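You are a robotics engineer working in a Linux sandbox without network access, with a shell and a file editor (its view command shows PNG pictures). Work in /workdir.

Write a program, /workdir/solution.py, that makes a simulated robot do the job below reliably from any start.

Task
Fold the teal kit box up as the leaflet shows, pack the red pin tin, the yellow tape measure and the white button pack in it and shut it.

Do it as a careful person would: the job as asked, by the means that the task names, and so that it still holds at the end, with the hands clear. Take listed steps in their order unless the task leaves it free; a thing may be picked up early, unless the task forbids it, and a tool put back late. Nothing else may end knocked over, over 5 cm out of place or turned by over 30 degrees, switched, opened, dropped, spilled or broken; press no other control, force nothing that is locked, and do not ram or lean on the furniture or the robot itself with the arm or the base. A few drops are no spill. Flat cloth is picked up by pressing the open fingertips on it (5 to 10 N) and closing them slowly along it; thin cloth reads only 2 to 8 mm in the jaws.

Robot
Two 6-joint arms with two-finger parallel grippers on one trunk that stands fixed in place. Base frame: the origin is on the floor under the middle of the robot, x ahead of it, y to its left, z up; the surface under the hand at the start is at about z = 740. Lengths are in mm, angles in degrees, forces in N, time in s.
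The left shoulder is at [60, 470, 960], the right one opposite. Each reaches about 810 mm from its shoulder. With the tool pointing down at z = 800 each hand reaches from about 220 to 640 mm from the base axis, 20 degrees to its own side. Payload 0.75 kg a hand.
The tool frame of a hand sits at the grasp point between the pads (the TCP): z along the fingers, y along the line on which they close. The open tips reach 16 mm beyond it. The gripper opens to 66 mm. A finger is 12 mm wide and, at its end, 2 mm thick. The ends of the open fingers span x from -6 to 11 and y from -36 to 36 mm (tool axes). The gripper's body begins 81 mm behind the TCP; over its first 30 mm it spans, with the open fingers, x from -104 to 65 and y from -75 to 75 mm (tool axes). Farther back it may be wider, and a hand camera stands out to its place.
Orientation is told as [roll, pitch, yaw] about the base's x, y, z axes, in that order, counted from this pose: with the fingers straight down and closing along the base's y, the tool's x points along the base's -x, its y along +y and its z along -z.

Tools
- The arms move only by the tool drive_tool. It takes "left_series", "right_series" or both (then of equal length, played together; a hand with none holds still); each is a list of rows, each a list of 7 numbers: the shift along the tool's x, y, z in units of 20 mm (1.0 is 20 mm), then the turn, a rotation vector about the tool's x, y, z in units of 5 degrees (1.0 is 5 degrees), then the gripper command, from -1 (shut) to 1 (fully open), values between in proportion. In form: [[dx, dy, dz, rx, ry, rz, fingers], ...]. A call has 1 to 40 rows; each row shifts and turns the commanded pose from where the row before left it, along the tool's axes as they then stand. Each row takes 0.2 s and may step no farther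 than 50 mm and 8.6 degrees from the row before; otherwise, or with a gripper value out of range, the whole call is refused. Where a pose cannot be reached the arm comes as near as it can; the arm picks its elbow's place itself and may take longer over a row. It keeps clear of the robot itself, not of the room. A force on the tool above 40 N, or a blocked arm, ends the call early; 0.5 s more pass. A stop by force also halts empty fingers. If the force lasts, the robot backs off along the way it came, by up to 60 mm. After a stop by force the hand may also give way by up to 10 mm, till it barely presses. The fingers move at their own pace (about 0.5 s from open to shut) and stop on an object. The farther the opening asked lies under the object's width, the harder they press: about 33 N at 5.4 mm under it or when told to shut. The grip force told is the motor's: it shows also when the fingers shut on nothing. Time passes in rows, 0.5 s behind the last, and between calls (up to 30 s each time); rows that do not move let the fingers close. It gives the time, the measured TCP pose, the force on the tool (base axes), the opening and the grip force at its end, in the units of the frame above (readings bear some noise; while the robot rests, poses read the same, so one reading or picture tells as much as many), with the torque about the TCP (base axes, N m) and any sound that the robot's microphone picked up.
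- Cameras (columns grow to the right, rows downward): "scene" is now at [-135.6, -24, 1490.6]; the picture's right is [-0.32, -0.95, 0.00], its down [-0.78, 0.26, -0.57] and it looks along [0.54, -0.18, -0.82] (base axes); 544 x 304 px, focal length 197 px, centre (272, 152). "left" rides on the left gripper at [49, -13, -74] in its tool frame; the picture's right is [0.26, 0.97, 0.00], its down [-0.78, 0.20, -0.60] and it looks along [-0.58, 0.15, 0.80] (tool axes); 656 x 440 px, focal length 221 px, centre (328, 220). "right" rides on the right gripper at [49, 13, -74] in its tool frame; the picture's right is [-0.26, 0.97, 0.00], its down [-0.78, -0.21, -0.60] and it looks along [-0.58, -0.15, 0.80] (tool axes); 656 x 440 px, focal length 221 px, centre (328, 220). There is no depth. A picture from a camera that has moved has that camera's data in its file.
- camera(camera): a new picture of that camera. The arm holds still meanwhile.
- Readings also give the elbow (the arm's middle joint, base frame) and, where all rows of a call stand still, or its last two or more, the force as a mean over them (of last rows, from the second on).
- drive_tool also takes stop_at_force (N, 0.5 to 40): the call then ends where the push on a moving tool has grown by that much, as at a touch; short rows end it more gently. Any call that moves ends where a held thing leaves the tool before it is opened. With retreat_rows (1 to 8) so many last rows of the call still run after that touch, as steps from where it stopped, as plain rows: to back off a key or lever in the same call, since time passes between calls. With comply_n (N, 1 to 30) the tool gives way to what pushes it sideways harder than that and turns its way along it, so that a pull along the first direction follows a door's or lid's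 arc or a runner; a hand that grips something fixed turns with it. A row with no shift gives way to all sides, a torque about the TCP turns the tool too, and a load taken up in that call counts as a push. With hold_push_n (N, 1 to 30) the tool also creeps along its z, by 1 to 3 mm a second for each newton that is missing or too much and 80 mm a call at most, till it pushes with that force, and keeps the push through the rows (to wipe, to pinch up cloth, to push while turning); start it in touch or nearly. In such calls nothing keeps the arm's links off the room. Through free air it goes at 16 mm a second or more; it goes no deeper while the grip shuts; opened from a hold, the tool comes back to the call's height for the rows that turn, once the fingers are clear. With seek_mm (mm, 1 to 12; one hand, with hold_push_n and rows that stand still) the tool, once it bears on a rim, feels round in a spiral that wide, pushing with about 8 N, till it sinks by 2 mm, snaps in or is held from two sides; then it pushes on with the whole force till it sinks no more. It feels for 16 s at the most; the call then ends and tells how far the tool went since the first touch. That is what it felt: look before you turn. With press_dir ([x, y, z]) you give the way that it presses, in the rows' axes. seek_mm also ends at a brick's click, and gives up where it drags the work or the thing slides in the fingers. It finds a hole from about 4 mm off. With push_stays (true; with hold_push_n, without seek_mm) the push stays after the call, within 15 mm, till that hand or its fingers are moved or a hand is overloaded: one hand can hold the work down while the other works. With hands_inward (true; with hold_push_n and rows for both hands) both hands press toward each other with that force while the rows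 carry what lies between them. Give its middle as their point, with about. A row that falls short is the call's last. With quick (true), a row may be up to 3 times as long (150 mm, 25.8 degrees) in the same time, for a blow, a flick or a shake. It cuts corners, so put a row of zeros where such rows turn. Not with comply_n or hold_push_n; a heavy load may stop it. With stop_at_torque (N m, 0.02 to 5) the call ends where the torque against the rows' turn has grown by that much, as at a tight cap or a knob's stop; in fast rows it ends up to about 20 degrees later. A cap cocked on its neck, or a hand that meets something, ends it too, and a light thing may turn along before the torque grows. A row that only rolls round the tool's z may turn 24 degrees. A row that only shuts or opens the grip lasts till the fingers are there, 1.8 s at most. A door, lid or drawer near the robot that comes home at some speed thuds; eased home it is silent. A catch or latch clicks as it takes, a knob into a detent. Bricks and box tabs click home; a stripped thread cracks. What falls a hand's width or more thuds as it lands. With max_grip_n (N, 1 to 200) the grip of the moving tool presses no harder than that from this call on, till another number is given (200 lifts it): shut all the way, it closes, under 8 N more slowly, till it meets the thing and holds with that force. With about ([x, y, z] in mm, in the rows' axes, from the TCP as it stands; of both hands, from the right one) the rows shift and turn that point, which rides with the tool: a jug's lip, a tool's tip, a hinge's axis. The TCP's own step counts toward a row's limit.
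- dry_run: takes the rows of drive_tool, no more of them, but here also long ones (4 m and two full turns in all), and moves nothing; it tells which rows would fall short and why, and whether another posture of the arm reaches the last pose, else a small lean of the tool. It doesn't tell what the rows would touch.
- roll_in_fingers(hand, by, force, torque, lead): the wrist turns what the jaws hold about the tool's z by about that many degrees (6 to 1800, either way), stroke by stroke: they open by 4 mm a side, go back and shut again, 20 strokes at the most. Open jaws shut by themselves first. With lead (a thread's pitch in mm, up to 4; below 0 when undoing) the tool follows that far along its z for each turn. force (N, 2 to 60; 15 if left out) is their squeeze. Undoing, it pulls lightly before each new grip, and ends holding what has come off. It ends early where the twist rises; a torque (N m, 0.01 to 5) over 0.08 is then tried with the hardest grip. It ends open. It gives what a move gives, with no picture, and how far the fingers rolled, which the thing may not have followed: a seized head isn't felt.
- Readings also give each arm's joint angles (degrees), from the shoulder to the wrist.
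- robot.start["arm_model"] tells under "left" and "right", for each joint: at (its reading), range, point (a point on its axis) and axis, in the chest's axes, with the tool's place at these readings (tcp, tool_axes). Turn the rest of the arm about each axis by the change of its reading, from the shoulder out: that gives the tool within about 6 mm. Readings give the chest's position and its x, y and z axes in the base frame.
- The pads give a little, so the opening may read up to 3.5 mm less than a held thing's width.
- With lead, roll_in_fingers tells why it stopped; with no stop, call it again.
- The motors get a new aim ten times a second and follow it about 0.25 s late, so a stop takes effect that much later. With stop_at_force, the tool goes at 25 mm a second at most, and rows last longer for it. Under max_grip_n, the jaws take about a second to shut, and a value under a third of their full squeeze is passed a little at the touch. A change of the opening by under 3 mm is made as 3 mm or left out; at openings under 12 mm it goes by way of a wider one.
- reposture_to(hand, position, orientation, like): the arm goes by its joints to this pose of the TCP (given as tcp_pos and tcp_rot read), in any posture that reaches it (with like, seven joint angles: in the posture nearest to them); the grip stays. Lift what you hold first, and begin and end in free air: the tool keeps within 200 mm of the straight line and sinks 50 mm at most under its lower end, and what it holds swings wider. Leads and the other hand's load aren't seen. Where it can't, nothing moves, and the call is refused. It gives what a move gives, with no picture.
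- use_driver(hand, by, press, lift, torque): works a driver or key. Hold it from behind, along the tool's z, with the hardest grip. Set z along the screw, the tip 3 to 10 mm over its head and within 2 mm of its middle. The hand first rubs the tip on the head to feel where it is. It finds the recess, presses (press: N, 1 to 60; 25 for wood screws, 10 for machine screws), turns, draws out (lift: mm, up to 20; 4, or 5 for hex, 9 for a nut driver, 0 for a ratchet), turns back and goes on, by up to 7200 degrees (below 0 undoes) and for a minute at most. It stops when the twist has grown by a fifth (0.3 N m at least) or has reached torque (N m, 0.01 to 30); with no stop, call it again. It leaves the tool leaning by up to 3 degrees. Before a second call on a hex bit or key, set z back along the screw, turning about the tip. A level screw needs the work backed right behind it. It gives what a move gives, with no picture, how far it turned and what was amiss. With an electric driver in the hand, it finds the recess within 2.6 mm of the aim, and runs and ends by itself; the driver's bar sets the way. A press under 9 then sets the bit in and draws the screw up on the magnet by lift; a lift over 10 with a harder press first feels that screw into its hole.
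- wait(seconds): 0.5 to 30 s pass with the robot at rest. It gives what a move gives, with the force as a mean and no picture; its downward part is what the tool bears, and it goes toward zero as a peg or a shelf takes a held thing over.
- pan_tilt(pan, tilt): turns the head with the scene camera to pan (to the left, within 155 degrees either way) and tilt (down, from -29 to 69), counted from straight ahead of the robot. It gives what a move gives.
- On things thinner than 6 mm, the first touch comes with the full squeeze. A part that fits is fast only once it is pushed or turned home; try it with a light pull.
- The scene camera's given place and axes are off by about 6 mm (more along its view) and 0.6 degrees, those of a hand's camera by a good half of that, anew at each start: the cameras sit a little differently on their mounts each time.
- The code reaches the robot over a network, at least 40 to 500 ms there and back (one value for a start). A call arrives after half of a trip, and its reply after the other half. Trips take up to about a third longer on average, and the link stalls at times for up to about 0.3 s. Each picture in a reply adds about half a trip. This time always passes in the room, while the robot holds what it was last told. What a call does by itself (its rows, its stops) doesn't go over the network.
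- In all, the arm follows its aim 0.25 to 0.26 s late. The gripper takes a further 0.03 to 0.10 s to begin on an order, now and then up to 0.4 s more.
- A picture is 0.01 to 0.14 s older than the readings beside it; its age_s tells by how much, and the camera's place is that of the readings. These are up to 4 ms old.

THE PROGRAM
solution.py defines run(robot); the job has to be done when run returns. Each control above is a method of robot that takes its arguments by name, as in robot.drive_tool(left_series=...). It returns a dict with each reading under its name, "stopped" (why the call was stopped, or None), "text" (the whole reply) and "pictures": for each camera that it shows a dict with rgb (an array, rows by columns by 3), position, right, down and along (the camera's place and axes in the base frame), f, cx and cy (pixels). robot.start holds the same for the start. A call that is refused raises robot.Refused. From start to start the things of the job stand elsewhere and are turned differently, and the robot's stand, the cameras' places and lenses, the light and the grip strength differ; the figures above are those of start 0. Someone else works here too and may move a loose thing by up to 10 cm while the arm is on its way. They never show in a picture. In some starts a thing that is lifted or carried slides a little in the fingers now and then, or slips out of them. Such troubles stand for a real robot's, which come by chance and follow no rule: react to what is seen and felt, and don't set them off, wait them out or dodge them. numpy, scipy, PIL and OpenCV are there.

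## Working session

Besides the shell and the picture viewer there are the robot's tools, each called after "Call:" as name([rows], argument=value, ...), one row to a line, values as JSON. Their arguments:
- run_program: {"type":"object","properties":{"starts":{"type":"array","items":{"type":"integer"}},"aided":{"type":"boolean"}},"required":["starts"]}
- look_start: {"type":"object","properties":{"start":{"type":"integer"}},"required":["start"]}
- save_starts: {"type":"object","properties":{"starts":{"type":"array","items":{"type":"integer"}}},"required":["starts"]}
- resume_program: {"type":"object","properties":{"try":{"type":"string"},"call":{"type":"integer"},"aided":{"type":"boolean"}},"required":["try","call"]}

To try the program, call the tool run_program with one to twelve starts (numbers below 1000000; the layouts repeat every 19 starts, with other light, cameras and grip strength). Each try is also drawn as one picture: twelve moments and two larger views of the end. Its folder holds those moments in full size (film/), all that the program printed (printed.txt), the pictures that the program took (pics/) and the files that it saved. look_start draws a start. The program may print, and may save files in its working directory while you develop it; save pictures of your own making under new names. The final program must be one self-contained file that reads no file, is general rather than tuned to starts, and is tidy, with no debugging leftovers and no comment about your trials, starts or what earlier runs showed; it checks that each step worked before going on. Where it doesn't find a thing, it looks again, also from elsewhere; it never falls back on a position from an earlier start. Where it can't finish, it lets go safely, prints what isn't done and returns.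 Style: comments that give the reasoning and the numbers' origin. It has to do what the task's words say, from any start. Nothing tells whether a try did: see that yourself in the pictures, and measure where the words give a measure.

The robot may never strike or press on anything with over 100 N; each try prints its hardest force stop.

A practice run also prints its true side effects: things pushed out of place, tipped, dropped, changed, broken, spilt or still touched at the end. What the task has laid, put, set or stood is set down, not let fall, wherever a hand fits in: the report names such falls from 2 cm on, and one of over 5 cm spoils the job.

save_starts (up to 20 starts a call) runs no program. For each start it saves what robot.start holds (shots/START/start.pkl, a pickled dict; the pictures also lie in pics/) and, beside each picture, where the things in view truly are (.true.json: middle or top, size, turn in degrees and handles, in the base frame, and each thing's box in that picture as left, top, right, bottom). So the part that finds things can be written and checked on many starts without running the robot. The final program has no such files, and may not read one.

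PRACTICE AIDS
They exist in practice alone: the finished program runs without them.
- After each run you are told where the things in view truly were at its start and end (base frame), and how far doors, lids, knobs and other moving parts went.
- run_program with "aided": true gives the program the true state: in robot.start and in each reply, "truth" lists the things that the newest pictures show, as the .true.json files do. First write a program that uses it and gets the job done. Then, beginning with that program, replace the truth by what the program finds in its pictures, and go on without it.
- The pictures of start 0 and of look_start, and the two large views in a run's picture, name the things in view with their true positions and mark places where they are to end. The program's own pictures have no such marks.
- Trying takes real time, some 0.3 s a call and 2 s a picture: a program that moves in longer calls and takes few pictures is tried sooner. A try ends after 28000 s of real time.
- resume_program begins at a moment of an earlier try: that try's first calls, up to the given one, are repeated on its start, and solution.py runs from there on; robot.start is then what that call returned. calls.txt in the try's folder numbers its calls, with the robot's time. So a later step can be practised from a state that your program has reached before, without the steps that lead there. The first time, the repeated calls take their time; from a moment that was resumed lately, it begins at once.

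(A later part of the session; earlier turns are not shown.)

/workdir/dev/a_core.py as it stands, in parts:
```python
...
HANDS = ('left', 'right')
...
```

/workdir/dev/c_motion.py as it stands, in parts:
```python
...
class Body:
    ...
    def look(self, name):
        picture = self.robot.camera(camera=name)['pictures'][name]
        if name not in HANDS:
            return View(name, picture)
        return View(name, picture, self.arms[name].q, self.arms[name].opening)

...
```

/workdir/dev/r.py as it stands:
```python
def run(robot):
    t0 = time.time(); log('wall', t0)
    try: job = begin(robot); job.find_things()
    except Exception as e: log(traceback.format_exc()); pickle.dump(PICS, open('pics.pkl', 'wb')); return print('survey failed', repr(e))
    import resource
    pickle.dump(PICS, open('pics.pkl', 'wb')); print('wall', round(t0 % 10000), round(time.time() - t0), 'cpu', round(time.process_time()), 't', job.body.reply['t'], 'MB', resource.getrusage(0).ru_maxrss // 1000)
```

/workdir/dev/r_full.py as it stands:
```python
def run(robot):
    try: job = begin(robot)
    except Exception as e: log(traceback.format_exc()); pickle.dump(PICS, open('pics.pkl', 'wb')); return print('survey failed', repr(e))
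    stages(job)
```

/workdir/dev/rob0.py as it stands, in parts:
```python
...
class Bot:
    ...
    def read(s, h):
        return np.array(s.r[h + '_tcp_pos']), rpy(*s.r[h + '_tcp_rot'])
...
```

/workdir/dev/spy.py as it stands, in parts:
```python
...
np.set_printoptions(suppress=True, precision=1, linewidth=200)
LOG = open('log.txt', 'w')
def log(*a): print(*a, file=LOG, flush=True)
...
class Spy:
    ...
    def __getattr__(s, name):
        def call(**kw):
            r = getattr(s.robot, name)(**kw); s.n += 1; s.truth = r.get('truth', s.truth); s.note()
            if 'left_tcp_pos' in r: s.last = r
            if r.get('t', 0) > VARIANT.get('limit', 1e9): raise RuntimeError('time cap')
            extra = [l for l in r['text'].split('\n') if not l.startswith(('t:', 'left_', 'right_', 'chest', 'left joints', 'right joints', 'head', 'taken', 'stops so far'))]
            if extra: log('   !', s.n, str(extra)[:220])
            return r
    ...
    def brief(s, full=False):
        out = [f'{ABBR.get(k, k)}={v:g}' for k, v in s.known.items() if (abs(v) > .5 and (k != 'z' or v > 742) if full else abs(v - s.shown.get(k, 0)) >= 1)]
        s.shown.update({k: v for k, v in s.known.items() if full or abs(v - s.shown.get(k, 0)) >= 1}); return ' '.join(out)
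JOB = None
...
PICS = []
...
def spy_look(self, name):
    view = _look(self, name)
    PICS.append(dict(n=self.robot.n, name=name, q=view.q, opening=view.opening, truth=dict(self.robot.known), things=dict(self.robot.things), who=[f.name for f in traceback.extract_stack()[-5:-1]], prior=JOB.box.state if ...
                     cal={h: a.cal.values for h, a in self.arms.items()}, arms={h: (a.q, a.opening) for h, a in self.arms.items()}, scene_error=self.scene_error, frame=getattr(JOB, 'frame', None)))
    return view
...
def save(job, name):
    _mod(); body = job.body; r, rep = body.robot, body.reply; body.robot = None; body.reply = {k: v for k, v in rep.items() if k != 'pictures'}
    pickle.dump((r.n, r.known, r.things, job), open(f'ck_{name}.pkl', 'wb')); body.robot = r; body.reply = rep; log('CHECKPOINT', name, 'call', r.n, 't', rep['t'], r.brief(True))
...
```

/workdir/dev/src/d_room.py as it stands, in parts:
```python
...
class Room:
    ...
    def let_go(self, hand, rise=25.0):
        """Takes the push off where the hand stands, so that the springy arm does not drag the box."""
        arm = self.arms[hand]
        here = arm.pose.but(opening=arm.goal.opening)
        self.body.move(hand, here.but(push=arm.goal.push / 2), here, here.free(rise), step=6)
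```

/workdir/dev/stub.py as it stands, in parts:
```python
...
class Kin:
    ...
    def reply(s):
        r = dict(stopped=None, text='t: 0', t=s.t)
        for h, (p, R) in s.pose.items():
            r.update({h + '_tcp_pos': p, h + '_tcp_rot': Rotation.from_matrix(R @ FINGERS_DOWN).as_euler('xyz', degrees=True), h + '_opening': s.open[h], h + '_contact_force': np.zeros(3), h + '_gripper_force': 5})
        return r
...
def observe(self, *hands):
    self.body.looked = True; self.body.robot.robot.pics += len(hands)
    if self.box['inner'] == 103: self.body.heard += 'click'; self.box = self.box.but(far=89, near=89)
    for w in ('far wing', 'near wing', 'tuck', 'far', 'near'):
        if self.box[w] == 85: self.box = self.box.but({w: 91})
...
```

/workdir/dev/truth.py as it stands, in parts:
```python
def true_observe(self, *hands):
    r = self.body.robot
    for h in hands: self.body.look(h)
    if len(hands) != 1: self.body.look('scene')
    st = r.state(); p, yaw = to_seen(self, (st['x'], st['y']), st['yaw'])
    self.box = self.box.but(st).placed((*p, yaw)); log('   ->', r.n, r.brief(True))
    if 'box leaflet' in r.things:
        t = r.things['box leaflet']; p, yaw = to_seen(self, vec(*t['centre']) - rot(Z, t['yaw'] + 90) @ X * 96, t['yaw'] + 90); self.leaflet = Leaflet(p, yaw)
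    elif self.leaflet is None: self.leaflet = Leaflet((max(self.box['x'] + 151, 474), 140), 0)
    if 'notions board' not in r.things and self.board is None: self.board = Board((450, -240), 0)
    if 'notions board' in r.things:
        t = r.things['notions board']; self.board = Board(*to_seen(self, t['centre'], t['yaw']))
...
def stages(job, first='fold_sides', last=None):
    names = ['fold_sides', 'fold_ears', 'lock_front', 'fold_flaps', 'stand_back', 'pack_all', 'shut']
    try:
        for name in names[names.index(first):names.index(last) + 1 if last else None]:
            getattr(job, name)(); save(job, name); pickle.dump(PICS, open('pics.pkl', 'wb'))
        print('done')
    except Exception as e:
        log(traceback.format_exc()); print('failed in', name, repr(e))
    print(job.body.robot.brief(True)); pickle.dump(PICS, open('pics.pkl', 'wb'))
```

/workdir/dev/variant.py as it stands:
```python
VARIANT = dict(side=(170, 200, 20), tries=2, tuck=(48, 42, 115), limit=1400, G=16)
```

```bash
cd /workdir/dev; python3 - <<'E'
import re
s=open('spy.py').read()
s=s.replace("""    for h in hands: self.body.look(h)
    if len(hands) != 1: self.body.look('scene')
""","""    self.asked = hands
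    for h in ('scene', *[h for h in HANDS if h not in hands], *hands): self.body.look(h)
""")
s=s.replace("frame=getattr(JOB, 'frame', None)))","frame=getattr(JOB, 'frame', None), asked=getattr(JOB, 'asked', None)))")
s=s.replace("if r.get('t', 0) > VARIANT.get('limit', 1e9): raise RuntimeError('time cap')","if r.get('t', 0) > VARIANT.get('limit', 1e9) or time.time() - T0 > VARIANT.get('wall', 1e9): raise RuntimeError('time cap')")
s=s.replace("LOG = open(","T0 = time.time()\nLOG = open(")
open('spy.py','w').write(s)
s=open('truth.py').read()
i=s.index('    try:\n        for name in names')
s=s[:i]+'''    for name in names[names.index(first):names.index(last) + 1 if last else None]:
        try:
            getattr(job, name)(); save(job, name)
        except Exception as e:
            log(traceback.format_exc()); print('failed in', name, repr(e)[:70], round(job.body.reply['t']))
            if 'time cap' in repr(e): break
            try:
                for h in HANDS: job.let_go(h, 60)
                job.observe(*HANDS)
            except Exception: log(traceback.format_exc()); break
        finally: pickle.dump(PICS, open('pics.pkl', 'wb'))
    print(job.body.robot.brief(True), 'wall', round(time.time() - T0))
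'''
open('truth.py','w').write(s)
E
echo "VARIANT = dict(side=(170, 200, 20), tries=2, tuck=(48, 42, 115), limit=1650, wall=7400, G=16)" > variant.py; cp r_full.py r.py; ./build.sh spy.py truth.py variant.py r.py; python3 stub.py 9
```

```text
x=304 y=22 yaw=27 wall 11
9 foot 474 calls 379 t 897 pics 84 cpu 11 [304.  22.  27.] [[300, 60, 25], [366, -40, 15], [354, 60, 5], [372, 60, 0]]
```

Call:
run_program(starts=[31,32,33,34,35,36,37,39,40,42,47,48], aided=true)

```text
start 31: the program ran to its end; ended at 1500 s after 765 calls; force stops 6, the hardest at 53 N; side effects: kb board was pushed out of place; picture: runs/052_start31/film.png
truly, at the start (base frame, mm): teal kit box middle [381.0, 90.0, 741.0], turned 17.0 degrees; red pin tin middle [402.0, -267.0, 759.0], turned -68.0 degrees; teal kit box inside top [381.0, 91.0, 743.0], turned 17.0 degrees; yellow tape measure middle [487.0, -237.0, 758.0], turned -91.0 degrees; white button pack middle [572.0, -207.0, 759.0], turned -75.0 degrees; notions board middle [487.0, -237.0, 744.0], turned -71.0 degrees; teal kit box inner wall middle [427.0, -63.0, 741.0], turned to -0.0 degrees (shut 90.0, open 0.0); teal kit box left front ear middle [301.0, -42.0, 741.0], turned to -0.0 degrees (shut 90.0, open 0.0); teal kit box left side middle [271.0, 57.0, 741.0], turned to 0.0 degrees (shut 90.0, open 0.0); teal kit box wall top middle [419.0, -36.0, 741.0], turned to -0.0 degrees (shut 90.0, open 0.0); teal kit box front wall middle [410.0, -8.0, 741.0], turned to -0.0 degrees (shut 90.0, open 0.0); teal kit box left back ear middle [242.0, 154.0, 741.0], turned to 0.0 degrees (shut 90.0, open 0.0); teal kit box back wall middle [352.0, 188.0, 741.0], turned to -0.0 degrees (shut 90.0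, open 0.0); teal kit box right side middle [491.0, 123.0, 741.0], turned to -0.0 degrees (shut 90.0, open 0.0); teal kit box left lid wing middle [223.0, 254.0, 741.0], turned to 0.0 degrees (shut 90.0, open 0.0); teal kit box right front ear middle [520.0, 24.0, 741.0], turned to -0.0 degrees (shut 90.0, open 0.0)
truly, at the end (base frame, mm): teal kit box middle [366.0, -225.0, 741.0], turned -6.0 degrees; red pin tin middle [331.0, -203.0, 753.0], turned 176.0 degrees; teal kit box inside top [366.0, -223.0, 743.0], turned -6.0 degrees; yellow tape measure middle [366.0, -260.0, 752.0], turned -49.0 degrees; white button pack middle [402.0, -205.0, 753.0], turned -96.0 degrees; teal kit box lid flap middle [392.0, 51.0, 781.0], turned to 61.8 degrees (shut 90.0, open 0.0); teal kit box wall top middle [359.0, -298.0, 792.0], turned to 91.1 degrees (shut 90.0, open 0.0); teal kit box right front ear middle [418.0, -303.0, 767.0], turned to 89.6 degrees (shut 90.0, open 0.0); teal kit box front wall middle [358.0, -301.0, 767.0], turned to 89.4 degrees (shut 90.0, open 0.0); teal kit box inner wall middle [359.0, -294.0, 767.0], turned to 88.1 degrees (shut 90.0, open 0.0); teal kit box right lid wing middle [469.0, -34.0, 772.0], turned to 89.9 degrees (shut 90.0, open 0.0); teal kit box lid middle [385.0, -27.0, 753.0], turned to 4.8 degrees (shut 90.0, open 0.0); teal kit box right side middle [455.0, -233.0, 767.0], turned to 89.3 degrees (shut 90.0, open 0.0); teal kit box left lid wing middle [300.0, -18.0, 772.0], turned to 88.3 degrees (shut 90.0, open 0.0); notions board middle [506.0, -336.0, 744.0], turned -61.0 degrees; teal kit box left side middle [277.0, -216.0, 767.0], turned to 89.3 degrees (shut 90.0, open 0.0)
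truly, parts that move: teal kit box inner wall turns from 90 (shut) to 0 (open) degrees: -0 at the start, -0 to 107.7 on the way, 88.1 at the end; teal kit box left front ear turns from 90 (shut) to 0 (open) degrees: -0 at the start, -43 to 164.3 on the way, 89.6 at the end; teal kit box left side turns from 90 (shut) to 0 (open) degrees: 0 at the start, 0 to 151.5 on the way, 89.3 at the end; teal kit box wall top turns from 90 (shut) to 0 (open) degrees: -0 at the start, -0 to 112.5 on the way, 91.1 at the end; teal kit box front wall turns from 90 (shut) to 0 (open) degrees: -0 at the start, -0 to 91.3 on the way, 89.4 at the end; teal kit box left back ear turns from 90 (shut) to 0 (open) degrees: 0 at the start, -43 to 149.3 on the way, 75.8 at the end; teal kit box back wall turns from 90 (shut) to 0 (open) degrees: -0 at the start, -1 to 25.3 on the way, 2.5 at the end; teal kit box right side turns from 90 (shut) to 0 (open) degrees: -0 at the start, -0 to 147.9 on the way, 89.3 at the end
failed in stand_back Failed('there is no room on the table for the next step') 1194
failed in shut Failed('the lid does not stay shut') 1492
x=366 y=-225 yaw=-6 in=88.1 Nf=89.6 N=89.3 to=91.1 fr=89.4 Nb=75.8 ba=2.5 F=89.3 Nw=88.3 Ff=89.6 li=4.8 Fb=75.1 Fw=89.9 tu=61.8 wall 5852

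start 32: the program ran to its end; ended at 1357 s after 652 calls; force stops 3, the hardest at 49 N; side effects: none; picture: runs/052_start32/film.png
truly, at the start (base frame, mm): teal kit box middle [374.0, 157.0, 741.0], turned 1.0 degrees; red pin tin middle [496.0, -123.0, 759.0], turned 105.0 degrees; teal kit box inside top [374.0, 159.0, 743.0], turned 1.0 degrees; yellow tape measure middle [408.0, -142.0, 758.0], turned 82.0 degrees; white button pack middle [320.0, -161.0, 759.0], turned 98.0 degrees; notions board middle [408.0, -142.0, 744.0], turned 102.0 degrees; teal kit box left side middle [259.0, 155.0, 741.0], turned to 0.0 degrees (shut 90.0, open 0.0); teal kit box front wall middle [376.0, 55.0, 741.0], turned to -0.0 degrees (shut 90.0, open 0.0); teal kit box back wall middle [372.0, 259.0, 741.0], turned to -0.0 degrees (shut 90.0, open 0.0); teal kit box left front ear middle [261.0, 53.0, 741.0], turned to -0.0 degrees (shut 90.0, open 0.0); teal kit box left back ear middle [258.0, 257.0, 741.0], turned to 0.0 degrees (shut 90.0, open 0.0); teal kit box wall top middle [376.0, 26.0, 741.0], turned to -0.0 degrees (shut 90.0, open 0.0); teal kit box inner wall middle [376.0, -3.0, 741.0], turned to -0.0 degrees (shut 90.0, open 0.0); teal kit box right side middle [488.0, 159.0, 741.0], turned to 0.0 degrees (shut 90.0, open 0.0); teal kit box right front ear middle [490.0, 56.0, 741.0], turned to -0.0 degrees (shut 90.0, open 0.0); teal kit box right back ear middle [487.0, 261.0, 741.0], turned to 0.0 degrees (shut 90.0, open 0.0)
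truly, at the end (base frame, mm): teal kit box middle [422.0, 275.0, 741.0], turned 8.0 degrees; red pin tin middle [387.0, 295.0, 753.0], turned 98.0 degrees; teal kit box inside top [421.0, 277.0, 743.0], turned 8.0 degrees; yellow tape measure middle [408.0, -142.0, 758.0], turned 82.0 degrees; white button pack middle [401.0, 118.0, 766.0], turned -97.0 degrees; teal kit box inner wall middle [443.0, 119.0, 754.0], turned to -2.3 degrees (shut 90.0, open 0.0); teal kit box left front ear middle [366.0, 189.0, 773.0], turned to 80.7 degrees (shut 90.0, open 0.0); teal kit box wall top middle [440.0, 145.0, 745.0], turned to 17.8 degrees (shut 90.0, open 0.0); teal kit box front wall middle [436.0, 174.0, 743.0], turned to 2.8 degrees (shut 90.0, open 0.0); teal kit box right front ear middle [500.0, 208.0, 774.0], turned to 83.1 degrees (shut 90.0, open 0.0); teal kit box left side middle [327.0, 262.0, 766.0], turned to 75.7 degrees (shut 90.0, open 0.0); teal kit box lid flap middle [392.0, 490.0, 891.0], turned to 56.8 degrees (shut 90.0, open 0.0); box leaflet middle [630.0, 180.0, 873.0], turned -90.0 degrees; teal kit box right side middle [517.0, 288.0, 766.0], turned to 74.1 degrees (shut 90.0, open 0.0); teal kit box left back ear middle [343.0, 345.0, 773.0], turned to 75.5 degrees (shut 90.0, open 0.0); teal kit box left lid wing middle [316.0, 420.0, 838.0], turned to 87.9 degrees (shut 90.0, open 0.0)
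truly, parts that move: teal kit box left side turns from 90 (shut) to 0 (open) degrees: 0 at the start, 0 to 150.3 on the way, 75.7 at the end; teal kit box front wall turns from 90 (shut) to 0 (open) degrees: -0 at the start, -0.9 to 53.1 on the way, 2.8 at the end; teal kit box back wall turns from 90 (shut) to 0 (open) degrees: -0 at the start, -1.1 to 94.8 on the way, 39.5 at the end; teal kit box left front ear turns from 90 (shut) to 0 (open) degrees: -0 at the start, -32.6 to 169.4 on the way, 80.7 at the end; teal kit box left back ear turns from 90 (shut) to 0 (open) degrees: 0 at the start, -32.7 to 148.3 on the way, 75.5 at the end; teal kit box wall top turns from 90 (shut) to 0 (open) degrees: -0 at the start, -0.1 to 116.3 on the way, 17.8 at the end; teal kit box inner wall turns from 90 (shut) to 0 (open) degrees: -0 at the start, -4.2 to 13.5 on the way, -2.3 at the end; teal kit box right side turns from 90 (shut) to 0 (open) degrees: 0 at the start, 0 to 145.9 on the way, 74.1 at the end
failed in lock_front Failed('there is no room on the table for the next step') 638
failed in pack_all Failed('the right hand cannot bring the yellow tape measure into the b 1341
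failed in shut Failed('there is no room on the table for the next step') 1348
x=422 y=275 yaw=8 N=75.7 fr=2.8 ba=39.5 Nf=80.7 Nb=75.5 to=17.8 in=-2.3 F=74.1 Ff=83.1 Fb=74.1 li=6.5 Nw=87.9 Fw=91.2 tu=56.8 wall 5142

start 33: the program ran to its end; ended at 1650 s after 905 calls; force stops 8, the hardest at 48 N; side effects: kb board was pushed out of place; picture: runs/052_start33/film.png
truly, at the start (base frame, mm): teal kit box middle [272.0, -2.0, 741.0], turned 3.0 degrees; red pin tin middle [528.0, -285.0, 759.0], turned 110.0 degrees; teal kit box inside top [272.0, -1.0, 743.0], turned 3.0 degrees; yellow tape measure middle [442.0, -311.0, 758.0], turned 87.0 degrees; white button pack middle [356.0, -338.0, 759.0], turned 103.0 degrees; teal kit box front wall middle [277.0, -104.0, 741.0], turned to -0.0 degrees (shut 90.0, open 0.0); teal kit box right side middle [386.0, 3.0, 741.0], turned to 0.0 degrees (shut 90.0, open 0.0); teal kit box wall top middle [278.0, -133.0, 741.0], turned to -0.0 degrees (shut 90.0, open 0.0); teal kit box back wall middle [267.0, 100.0, 741.0], turned to -0.0 degrees (shut 90.0, open 0.0); teal kit box left side middle [157.0, -8.0, 741.0], turned to 0.0 degrees (shut 90.0, open 0.0); teal kit box right front ear middle [391.0, -99.0, 741.0], turned to -0.0 degrees (shut 90.0, open 0.0); teal kit box inner wall middle [279.0, -162.0, 741.0], turned to -0.0 degrees (shut 90.0, open 0.0); teal kit box right back ear middle [381.0, 105.0, 741.0], turned to 0.0 degrees (shut 90.0, open 0.0); notions board middle [442.0, -311.0, 744.0], turned 107.0 degrees; teal kit box left back ear middle [152.0, 94.0, 741.0], turned to 0.0 degrees (shut 90.0, open 0.0); teal kit box lid middle [262.0, 197.0, 741.0], turned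 to 0.0 degrees (shut 90.0, open 0.0)
truly, at the end (base frame, mm): teal kit box middle [288.0, -266.0, 741.0], turned -12.0 degrees; red pin tin middle [252.0, -235.0, 753.0], turned 169.0 degrees; teal kit box inside top [288.0, -265.0, 743.0], turned -12.0 degrees; yellow tape measure middle [283.0, -289.0, 752.0], turned 169.0 degrees; white button pack middle [332.0, -254.0, 753.0], turned -15.0 degrees; teal kit box lid middle [329.0, -72.0, 753.0], turned to 5.7 degrees (shut 90.0, open 0.0); teal kit box right back ear middle [365.0, -200.0, 768.0], turned to 74.3 degrees (shut 90.0, open 0.0); teal kit box right lid wing middle [411.0, -89.0, 772.0], turned to 91.5 degrees (shut 90.0, open 0.0); teal kit box back wall middle [309.0, -166.0, 742.0], turned to 1.9 degrees (shut 90.0, open 0.0); teal kit box right side middle [376.0, -285.0, 767.0], turned to 88.9 degrees (shut 90.0, open 0.0); teal kit box lid flap middle [345.0, 5.0, 782.0], turned to 60.1 degrees (shut 90.0, open 0.0); teal kit box left back ear middle [244.0, -175.0, 768.0], turned to 75.5 degrees (shut 90.0, open 0.0); teal kit box left lid wing middle [246.0, -54.0, 772.0], turned to 88.6 degrees (shut 90.0, open 0.0); teal kit box wall top middle [273.0, -338.0, 793.0], turned to 84.3 degrees (shut 90.0, open 0.0); teal kit box inner wall middle [274.0, -335.0, 768.0], turned to 94.9 degrees (shut 90.0, open 0.0); teal kit box right front ear middle [332.0, -350.0, 768.0], turned to 89.6 degrees (shut 90.0, open 0.0)
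truly, parts that move: teal kit box front wall turns from 90 (shut) to 0 (open) degrees: -0 at the start, -0.4 to 91.4 on the way, 89.5 at the end; teal kit box right side turns from 90 (shut) to 0 (open) degrees: 0 at the start, 0 to 151.3 on the way, 88.9 at the end; teal kit box wall top turns from 90 (shut) to 0 (open) degrees: -0 at the start, -0.1 to 113 on the way, 84.3 at the end; teal kit box back wall turns from 90 (shut) to 0 (open) degrees: -0 at the start, -1.1 to 19.5 on the way, 1.9 at the end; teal kit box left side turns from 90 (shut) to 0 (open) degrees: 0 at the start, 0 to 157.9 on the way, 88.9 at the end; teal kit box right front ear turns from 90 (shut) to 0 (open) degrees: -0 at the start, -42.9 to 158.2 on the way, 89.6 at the end; teal kit box inner wall turns from 90 (shut) to 0 (open) degrees: -0 at the start, -0.3 to 107.9 on the way, 94.9 at the end; teal kit box right back ear turns from 90 (shut) to 0 (open) degrees: 0 at the start, -42.8 to 146.5 on the way, 74.3 at the end
failed in stand_back Failed('there is no room on the table for the next step') 1400
failed in shut RuntimeError('time cap') 1648
x=288 y=-266 yaw=-12 fr=89.5 F=88.9 to=84.3 ba=1.9 N=88.9 Ff=89.6 in=94.9 Fb=74.3 Nb=75.5 li=5.7 Fw=91.5 Nw=88.6 tu=60.1 Nf=89.6 wall 6343

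start 34: the program ran to its end; ended at 875 s after 442 calls; force stops 27, the hardest at 63 N; side effects: none; picture: runs/052_start34/film.png
truly, at the start (base frame, mm): teal kit box middle [285.0, 55.0, 741.0], turned 11.0 degrees; red pin tin middle [458.0, -137.0, 759.0], turned -176.0 degrees; teal kit box inside top [285.0, 56.0, 743.0], turned 11.0 degrees; yellow tape measure middle [460.0, -227.0, 758.0], turned 161.0 degrees; white button pack middle [462.0, -317.0, 759.0], turned 177.0 degrees; notions board middle [460.0, -227.0, 744.0], turned -179.0 degrees; teal kit box front wall middle [305.0, -46.0, 741.0], turned to -0.0 degrees (shut 90.0, open 0.0); teal kit box wall top middle [311.0, -74.0, 741.0], turned to -0.0 degrees (shut 90.0, open 0.0); teal kit box left side middle [173.0, 32.0, 741.0], turned to 0.0 degrees (shut 90.0, open 0.0); teal kit box right side middle [398.0, 77.0, 741.0], turned to 0.0 degrees (shut 90.0, open 0.0); teal kit box inner wall middle [316.0, -102.0, 741.0], turned to -0.0 degrees (shut 90.0, open 0.0); teal kit box left front ear middle [193.0, -68.0, 741.0], turned to -0.0 degrees (shut 90.0, open 0.0); teal kit box back wall middle [266.0, 155.0, 741.0], turned to -0.0 degrees (shut 90.0, open 0.0); teal kit box right front ear middle [417.0, -24.0, 741.0], turned to -0.0 degrees (shut 90.0, open 0.0); teal kit box left back ear middle [153.0, 132.0, 741.0], turned to 0.0 degrees (shut 90.0, open 0.0); teal kit box right back ear middle [378.0, 176.0, 741.0], turned to 0.0 degrees (shut 90.0, open 0.0)
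truly, at the end (base frame, mm): teal kit box middle [314.0, 223.0, 742.0], turned 11.0 degrees; red pin tin middle [463.0, -155.0, 759.0], turned -178.0 degrees; teal kit box inside top [314.0, 224.0, 743.0], turned 11.0 degrees; teal kit box lid middle [276.0, 418.0, 741.0], turned to 0.0 degrees (shut 90.0, open 0.0); teal kit box lid flap middle [258.0, 509.0, 742.0], turned to 0.2 degrees (shut 90.0, open 0.0); teal kit box right lid wing middle [377.0, 441.0, 742.0], turned to 0.2 degrees (shut 90.0, open 0.0); notions board middle [464.0, -251.0, 744.0], turned 180.0 degrees; teal kit box left lid wing middle [173.0, 401.0, 742.0], turned to 0.1 degrees (shut 90.0, open 0.0); teal kit box inner wall middle [344.0, 69.0, 761.0], turned to -1.6 degrees (shut 90.0, open 0.0); teal kit box back wall middle [294.0, 323.0, 742.0], turned to -0.0 degrees (shut 90.0, open 0.0); teal kit box right back ear middle [364.0, 315.0, 772.0], turned to 75.0 degrees (shut 90.0, open 0.0); teal kit box wall top middle [339.0, 95.0, 750.0], turned to 17.9 degrees (shut 90.0, open 0.0); teal kit box right front ear middle [435.0, 144.0, 765.0], turned to -19.5 degrees (shut 90.0, open 0.0); teal kit box left back ear middle [182.0, 301.0, 742.0], turned to 0.9 degrees (shut 90.0, open 0.0); teal kit box front wall middle [334.0, 123.0, 745.0], turned to 7.5 degrees (shut 90.0, open 0.0); teal kit box right side middle [406.0, 241.0, 767.0], turned to 78.6 degrees (shut 90.0, open 0.0)
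truly, parts that move: teal kit box front wall turns from 90 (shut) to 0 (open) degrees: -0 at the start, -3.4 to 48.3 on the way, 7.5 at the end; teal kit box wall top turns from 90 (shut) to 0 (open) degrees: -0 at the start, -1 to 59.6 on the way, 17.9 at the end; teal kit box left side turns from 90 (shut) to 0 (open) degrees: 0 at the start, 0 to 0.1 on the way, 0.1 at the end; teal kit box right side turns from 90 (shut) to 0 (open) degrees: 0 at the start, 0 to 152.6 on the way, 78.6 at the end; teal kit box inner wall turns from 90 (shut) to 0 (open) degrees: -0 at the start, -1.6 to 13.5 on the way, -1.6 at the end; teal kit box left front ear turns from 90 (shut) to 0 (open) degrees: -0 at the start, -0 to 0.5 on the way, 0.2 at the end; teal kit box back wall turns from 90 (shut) to 0 (open) degrees: -0 at the start, -1.2 to 1.1 on the way, -0 at the end; teal kit box right front ear turns from 90 (shut) to 0 (open) degrees: -0 at the start, -46.8 to -0 on the way, -19.5 at the end
failed in fold_sides Failed('the right arm does not reach [330. 171. 829.]') 302
failed in fold_ears Failed('the near back ear does not stay folded') 520
failed in lock_front Failed('the front wall does not lock') 764
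failed in fold_flaps Failed('the right hand was stopped on its way') 784
failed in stand_back Failed('there is no room on the table for the next step') 808
failed in pack_all Failed('the right hand cannot bring the red pin tin into the box') 846
failed in shut Failed('the right hand was stopped on its way') 868
x=314 y=223 yaw=11 fr=7.5 to=17.9 F=78.6 in=-1.6 Ff=-19.5 Nb=0.9 Fb=75 wall 3225

start 35: the program ran to its end; ended at 1651 s after 719 calls; force stops 1, the hardest at 44 N; side effects: kb tape is still touched; kit box inner is still touched; picture: runs/052_start35/film.png
truly, at the start (base frame, mm): teal kit box middle [385.0, 117.0, 741.0], turned -4.0 degrees; red pin tin middle [295.0, -157.0, 759.0], turned -118.0 degrees; teal kit box inside top [385.0, 119.0, 743.0], turned -4.0 degrees; yellow tape measure middle [372.0, -203.0, 758.0], turned -141.0 degrees; white button pack middle [450.0, -249.0, 759.0], turned -125.0 degrees; notions board middle [372.0, -203.0, 744.0], turned -121.0 degrees; teal kit box inner wall middle [373.0, -42.0, 741.0], turned to -0.0 degrees (shut 90.0, open 0.0); teal kit box wall top middle [375.0, -14.0, 741.0], turned to -0.0 degrees (shut 90.0, open 0.0); teal kit box left front ear middle [263.0, 24.0, 741.0], turned to -0.0 degrees (shut 90.0, open 0.0); teal kit box left side middle [270.0, 126.0, 741.0], turned to 0.0 degrees (shut 90.0, open 0.0); teal kit box front wall middle [377.0, 15.0, 741.0], turned to -0.0 degrees (shut 90.0, open 0.0); teal kit box right front ear middle [491.0, 6.0, 741.0], turned to -0.0 degrees (shut 90.0, open 0.0); teal kit box left back ear middle [278.0, 227.0, 741.0], turned to 0.0 degrees (shut 90.0, open 0.0); teal kit box back wall middle [392.0, 219.0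, 741.0], turned to -0.0 degrees (shut 90.0, open 0.0); teal kit box right side middle [499.0, 109.0, 741.0], turned to 0.0 degrees (shut 90.0, open 0.0); teal kit box left lid wing middle [296.0, 327.0, 741.0], turned to 0.0 degrees (shut 90.0, open 0.0)
truly, at the end (base frame, mm): teal kit box middle [394.0, 65.0, 741.0], turned -5.0 degrees; red pin tin middle [362.0, 89.0, 753.0], turned 85.0 degrees; teal kit box inside top [394.0, 67.0, 743.0], turned -5.0 degrees; yellow tape measure middle [390.0, 35.0, 764.0], turned -94.0 degrees; white button pack middle [428.0, 87.0, 753.0], turned 84.0 degrees; teal kit box inner wall middle [386.0, -16.0, 794.0], turned to 55.2 degrees (shut 90.0, open 0.0); teal kit box front wall middle [385.0, -27.0, 762.0], turned to 51.4 degrees (shut 90.0, open 0.0); teal kit box left side middle [302.0, 74.0, 767.0], turned to 84.1 degrees (shut 90.0, open 0.0); teal kit box right side middle [484.0, 57.0, 767.0], turned to 84.8 degrees (shut 90.0, open 0.0); teal kit box right back ear middle [464.0, 137.0, 769.0], turned to 79.5 degrees (shut 90.0, open 0.0); teal kit box left back ear middle [338.0, 150.0, 770.0], turned to 79.1 degrees (shut 90.0, open 0.0); teal kit box back wall middle [403.0, 162.0, 757.0], turned to 37.8 degrees (shut 90.0, open 0.0); teal kit box lid middle [409.0, 229.0, 826.0], turned to 10.6 degrees (shut 90.0, open 0.0); teal kit box right lid wing middle [491.0, 209.0, 842.0], turned to 92.5 degrees (shut 90.0, open 0.0); teal kit box left lid wing middle [324.0, 225.0, 842.0], turned to 89.7 degrees (shut 90.0, open 0.0); notions board middle [372.0, -202.0, 744.0], turned -121.0 degrees
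truly, parts that move: teal kit box inner wall turns from 90 (shut) to 0 (open) degrees: -0 at the start, -0.6 to 109.2 on the way, 55.2 at the end; teal kit box wall top turns from 90 (shut) to 0 (open) degrees: -0 at the start, -0 to 118 on the way, 58.7 at the end; teal kit box left front ear turns from 90 (shut) to 0 (open) degrees: -0 at the start, -77.1 to 171.2 on the way, 89.8 at the end; teal kit box left side turns from 90 (shut) to 0 (open) degrees: 0 at the start, 0 to 160.7 on the way, 84.1 at the end; teal kit box front wall turns from 90 (shut) to 0 (open) degrees: -0 at the start, -0 to 91.2 on the way, 51.4 at the end; teal kit box right front ear turns from 90 (shut) to 0 (open) degrees: -0 at the start, -25.7 to 161.2 on the way, 87.3 at the end; teal kit box left back ear turns from 90 (shut) to 0 (open) degrees: 0 at the start, -77.1 to 152 on the way, 79.1 at the end; teal kit box back wall turns from 90 (shut) to 0 (open) degrees: -0 at the start, -0.9 to 90.7 on the way, 37.8 at the end
failed in lock_front Failed('the front wall does not lock') 981
failed in pack_all RuntimeError('time cap') 1650
x=394 y=65 yaw=-5 in=55.2 to=58.7 Nf=89.8 N=84.1 fr=51.4 Ff=87.3 Nb=79.1 ba=37.8 F=84.8 Nw=89.7 li=10.6 Fw=92.5 tu=48 Fb=79.5 wall 6278

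start 36: the program ran to its end; ended at 1654 s after 751 calls; force stops 2, the hardest at 40 N; side effects: none; picture: runs/052_start36/film.png
truly, at the start (base frame, mm): teal kit box middle [289.0, 34.0, 741.0], turned 8.0 degrees; red pin tin middle [321.0, -263.0, 759.0], turned -94.0 degrees; teal kit box inside top [289.0, 36.0, 743.0], turned 8.0 degrees; yellow tape measure middle [410.0, -275.0, 758.0], turned -117.0 degrees; white button pack middle [499.0, -286.0, 759.0], turned -101.0 degrees; notions board middle [410.0, -275.0, 744.0], turned -97.0 degrees; teal kit box right side middle [403.0, 50.0, 741.0], turned to 0.0 degrees (shut 90.0, open 0.0); teal kit box right back ear middle [389.0, 150.0, 741.0], turned to 0.0 degrees (shut 90.0, open 0.0); teal kit box right front ear middle [416.0, -52.0, 741.0], turned to -0.0 degrees (shut 90.0, open 0.0); teal kit box back wall middle [275.0, 136.0, 741.0], turned to -0.0 degrees (shut 90.0, open 0.0); teal kit box front wall middle [302.0, -67.0, 741.0], turned to -0.0 degrees (shut 90.0, open 0.0); box leaflet middle [583.0, 114.0, 873.0], turned -88.0 degrees; teal kit box wall top middle [306.0, -96.0, 741.0], turned to -0.0 degrees (shut 90.0, open 0.0); teal kit box inner wall middle [310.0, -124.0, 741.0], turned to -0.0 degrees (shut 90.0, open 0.0); teal kit box left side middle [175.0, 19.0, 741.0], turned to 0.0 degrees (shut 90.0, open 0.0); teal kit box right lid wing middle [365.0, 249.0, 741.0], turned to 0.0 degrees (shut 90.0, open 0.0)
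truly, at the end (base frame, mm): teal kit box middle [313.0, 20.0, 741.0], turned -12.0 degrees; red pin tin middle [321.0, -263.0, 759.0], turned -94.0 degrees; teal kit box inside top [313.0, 22.0, 743.0], turned -12.0 degrees; yellow tape measure middle [410.0, -275.0, 758.0], turned -117.0 degrees; white button pack middle [499.0, -286.0, 759.0], turned -101.0 degrees; teal kit box left lid wing middle [271.0, 225.0, 798.0], turned to 90.1 degrees (shut 90.0, open 0.0); teal kit box inner wall middle [293.0, -68.0, 793.0], turned to 59.4 degrees (shut 90.0, open 0.0); teal kit box right side middle [403.0, 1.0, 767.0], turned to 82.1 degrees (shut 90.0, open 0.0); teal kit box right back ear middle [393.0, 84.0, 771.0], turned to 78.3 degrees (shut 90.0, open 0.0); teal kit box right front ear middle [358.0, -69.0, 771.0], turned to 81.5 degrees (shut 90.0, open 0.0); teal kit box left side middle [222.0, 40.0, 767.0], turned to 81.7 degrees (shut 90.0, open 0.0); teal kit box left front ear middle [234.0, -41.0, 771.0], turned to 82.3 degrees (shut 90.0, open 0.0); teal kit box left back ear middle [266.0, 113.0, 771.0], turned to 75.9 degrees (shut 90.0, open 0.0); teal kit box front wall middle [292.0, -73.0, 759.0], turned to 42.8 degrees (shut 90.0, open 0.0); teal kit box wall top middle [288.0, -91.0, 780.0], turned to 54.3 degrees (shut 90.0, open 0.0); teal kit box back wall middle [334.0, 119.0, 749.0], turned to 17.9 degrees (shut 90.0, open 0.0)
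truly, parts that move: teal kit box right side turns from 90 (shut) to 0 (open) degrees: 0 at the start, 0 to 147.8 on the way, 82.1 at the end; teal kit box right back ear turns from 90 (shut) to 0 (open) degrees: 0 at the start, -25.3 to 151.2 on the way, 78.3 at the end; teal kit box right front ear turns from 90 (shut) to 0 (open) degrees: -0 at the start, -25.2 to 164.1 on the way, 81.5 at the end; teal kit box back wall turns from 90 (shut) to 0 (open) degrees: -0 at the start, -1 to 57.1 on the way, 17.9 at the end; teal kit box front wall turns from 90 (shut) to 0 (open) degrees: -0 at the start, -0 to 91.3 on the way, 42.8 at the end; teal kit box wall top turns from 90 (shut) to 0 (open) degrees: -0 at the start, -0.1 to 113 on the way, 54.3 at the end; teal kit box inner wall turns from 90 (shut) to 0 (open) degrees: -0 at the start, -0 to 110.9 on the way, 59.4 at the end; teal kit box left side turns from 90 (shut) to 0 (open) degrees: 0 at the start, 0 to 156 on the way, 81.7 at the end
failed in lock_front Failed('the front wall does not lock') 1009
failed in stand_back RuntimeError('time cap') 1647
x=313 y=20 yaw=-12 F=82.1 Fb=78.3 Ff=81.5 ba=17.9 fr=42.8 to=54.3 in=59.4 N=81.7 Fw=90.7 li=-0.6 tu=61.4 Nb=75.9 Nw=90.1 Nf=82.3 wall 6342

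start 37: the program ran to its end; ended at 1526 s after 864 calls; force stops 2, the hardest at 45 N; side effects: kit box flap is still touched; kit box left front ear is still touched; kb buttons was dropped, not set down; white button pack was let fall 5 cm into its place; picture: runs/052_start37/film.png
truly, at the start (base frame, mm): teal kit box middle [282.0, 136.0, 741.0], turned -15.0 degrees; red pin tin middle [473.0, -210.0, 759.0], turned 66.0 degrees; teal kit box inside top [282.0, 137.0, 743.0], turned -15.0 degrees; yellow tape measure middle [393.0, -169.0, 758.0], turned 43.0 degrees; white button pack middle [313.0, -128.0, 759.0], turned 59.0 degrees; notions board middle [393.0, -169.0, 744.0], turned 63.0 degrees; teal kit box right side middle [393.0, 106.0, 741.0], turned to 0.0 degrees (shut 90.0, open 0.0); teal kit box right front ear middle [365.0, 7.0, 741.0], turned to -0.0 degrees (shut 90.0, open 0.0); teal kit box front wall middle [255.0, 37.0, 741.0], turned to -0.0 degrees (shut 90.0, open 0.0); teal kit box wall top middle [247.0, 9.0, 741.0], turned to -0.0 degrees (shut 90.0, open 0.0); teal kit box inner wall middle [240.0, -18.0, 741.0], turned to -0.0 degrees (shut 90.0, open 0.0); teal kit box right back ear middle [419.0, 204.0, 741.0], turned to 0.0 degrees (shut 90.0, open 0.0); teal kit box back wall middle [309.0, 235.0, 741.0], turned to -0.0 degrees (shut 90.0, open 0.0); box leaflet middle [581.0, 205.0, 873.0], turned -86.0 degrees; teal kit box left side middle [171.0, 166.0, 741.0], turned to 0.0 degrees (shut 90.0, open 0.0); teal kit box left back ear middle [198.0, 264.0, 741.0], turned to 0.0 degrees (shut 90.0, open 0.0)
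truly, at the end (base frame, mm): teal kit box middle [307.0, -13.0, 742.0], turned -10.0 degrees; red pin tin middle [274.0, 19.0, 753.0], turned -109.0 degrees; teal kit box inside top [307.0, -11.0, 743.0], turned -10.0 degrees; yellow tape measure middle [313.0, -33.0, 753.0], turned 51.0 degrees; white button pack middle [342.0, -90.0, 755.0], turned -47.0 degrees; teal kit box lid flap middle [339.0, 171.0, 917.0], turned to 51.1 degrees (shut 90.0, open 0.0); teal kit box lid middle [333.0, 136.0, 839.0], turned to 6.0 degrees (shut 90.0, open 0.0); teal kit box left lid wing middle [247.0, 137.0, 852.0], turned to 89.6 degrees (shut 90.0, open 0.0); teal kit box right lid wing middle [414.0, 108.0, 852.0], turned to 90.9 degrees (shut 90.0, open 0.0); teal kit box inner wall middle [280.0, -167.0, 759.0], turned to -0.6 degrees (shut 90.0, open 0.0); teal kit box wall top middle [285.0, -141.0, 748.0], turned to 20.9 degrees (shut 90.0, open 0.0); teal kit box front wall middle [290.0, -113.0, 744.0], turned to 4.1 degrees (shut 90.0, open 0.0); teal kit box left front ear middle [191.0, -95.0, 767.0], turned to -17.4 degrees (shut 90.0, open 0.0); teal kit box right front ear middle [387.0, -130.0, 766.0], turned to -5.0 degrees (shut 90.0, open 0.0); teal kit box back wall middle [323.0, 79.0, 761.0], turned to 49.2 degrees (shut 90.0, open 0.0); teal kit box right back ear middle [390.0, 55.0, 774.0], turned to 75.1 degrees (shut 90.0, open 0.0)
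truly, parts that move: teal kit box right side turns from 90 (shut) to 0 (open) degrees: 0 at the start, 0 to 148 on the way, 73.5 at the end; teal kit box right front ear turns from 90 (shut) to 0 (open) degrees: -0 at the start, -27.3 to 2.9 on the way, -5 at the end; teal kit box front wall turns from 90 (shut) to 0 (open) degrees: -0 at the start, -4.9 to 4.7 on the way, 4.1 at the end; teal kit box wall top turns from 90 (shut) to 0 (open) degrees: -0 at the start, -0 to 68.1 on the way, 20.9 at the end; teal kit box inner wall turns from 90 (shut) to 0 (open) degrees: -0 at the start, -4.5 to 13 on the way, -0.6 at the end; teal kit box right back ear turns from 90 (shut) to 0 (open) degrees: 0 at the start, -27.2 to 146.4 on the way, 75.1 at the end; teal kit box back wall turns from 90 (shut) to 0 (open) degrees: -0 at the start, -0.1 to 97.5 on the way, 49.2 at the end; teal kit box left side turns from 90 (shut) to 0 (open) degrees: 0 at the start, 0 to 160 on the way, 83.3 at the end
failed in fold_ears Failed('there is no room on the table for the next step') 504
failed in lock_front Failed('the front wall does not lock') 766
failed in shut Failed('the lid does not stay shut') 1519
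x=307 y=-13 yaw=-10 F=73.5 Ff=-5 fr=4.1 to=20.9 in=-0.6 Fb=75.1 ba=49.2 N=83.3 Nb=-35.4 li=6 Nw=89.6 Fw=90.9 tu=51.1 Nf=-17.4 wall 5963

start 39: the program ran to its end; ended at 807 s after 360 calls; force stops 1, the hardest at 48 N; side effects: kit box left front ear is still touched; kit box left back ear is still touched; picture: runs/052_start39/film.png
truly, at the start (base frame, mm): teal kit box middle [302.0, 161.0, 741.0], turned 16.0 degrees; red pin tin middle [384.0, -234.0, 759.0], turned -62.0 degrees; teal kit box inside top [301.0, 163.0, 743.0], turned 16.0 degrees; yellow tape measure middle [465.0, -196.0, 758.0], turned -85.0 degrees; white button pack middle [546.0, -157.0, 759.0], turned -69.0 degrees; teal kit box front wall middle [330.0, 63.0, 741.0], turned to -0.0 degrees (shut 90.0, open 0.0); teal kit box wall top middle [338.0, 35.0, 741.0], turned to -0.0 degrees (shut 90.0, open 0.0); teal kit box inner wall middle [346.0, 8.0, 741.0], turned to -0.0 degrees (shut 90.0, open 0.0); teal kit box right front ear middle [440.0, 94.0, 741.0], turned to -0.0 degrees (shut 90.0, open 0.0); teal kit box right side middle [412.0, 193.0, 741.0], turned to 0.0 degrees (shut 90.0, open 0.0); box leaflet middle [563.0, 160.0, 873.0], turned -91.0 degrees; teal kit box left front ear middle [220.0, 31.0, 741.0], turned to -0.0 degrees (shut 90.0, open 0.0); teal kit box left side middle [192.0, 130.0, 741.0], turned to 0.0 degrees (shut 90.0, open 0.0); notions board middle [465.0, -196.0, 744.0], turned -65.0 degrees; teal kit box back wall middle [274.0, 260.0, 741.0], turned to -0.0 degrees (shut 90.0, open 0.0); teal kit box right back ear middle [384.0, 291.0, 741.0], turned to 0.0 degrees (shut 90.0, open 0.0)
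truly, at the end (base frame, mm): teal kit box middle [286.0, 508.0, 742.0], turned 3.0 degrees; red pin tin middle [384.0, -234.0, 759.0], turned -62.0 degrees; teal kit box inside top [286.0, 510.0, 743.0], turned 3.0 degrees; yellow tape measure middle [465.0, -196.0, 758.0], turned -85.0 degrees; white button pack middle [546.0, -157.0, 759.0], turned -69.0 degrees; teal kit box right side middle [379.0, 513.0, 767.0], turned to 82.0 degrees (shut 90.0, open 0.0); teal kit box right back ear middle [378.0, 615.0, 766.0], turned to -9.6 degrees (shut 90.0, open 0.0); teal kit box right front ear middle [390.0, 412.0, 766.0], turned to -11.7 degrees (shut 90.0, open 0.0); teal kit box back wall middle [281.0, 610.0, 742.0], turned to -0.0 degrees (shut 90.0, open 0.0); teal kit box left front ear middle [188.0, 403.0, 766.0], turned to -25.7 degrees (shut 90.0, open 0.0); teal kit box front wall middle [292.0, 406.0, 742.0], turned to 0.1 degrees (shut 90.0, open 0.0); teal kit box wall top middle [294.0, 377.0, 742.0], turned to 0.6 degrees (shut 90.0, open 0.0); teal kit box inner wall middle [295.0, 349.0, 742.0], turned to 0.6 degrees (shut 90.0, open 0.0)
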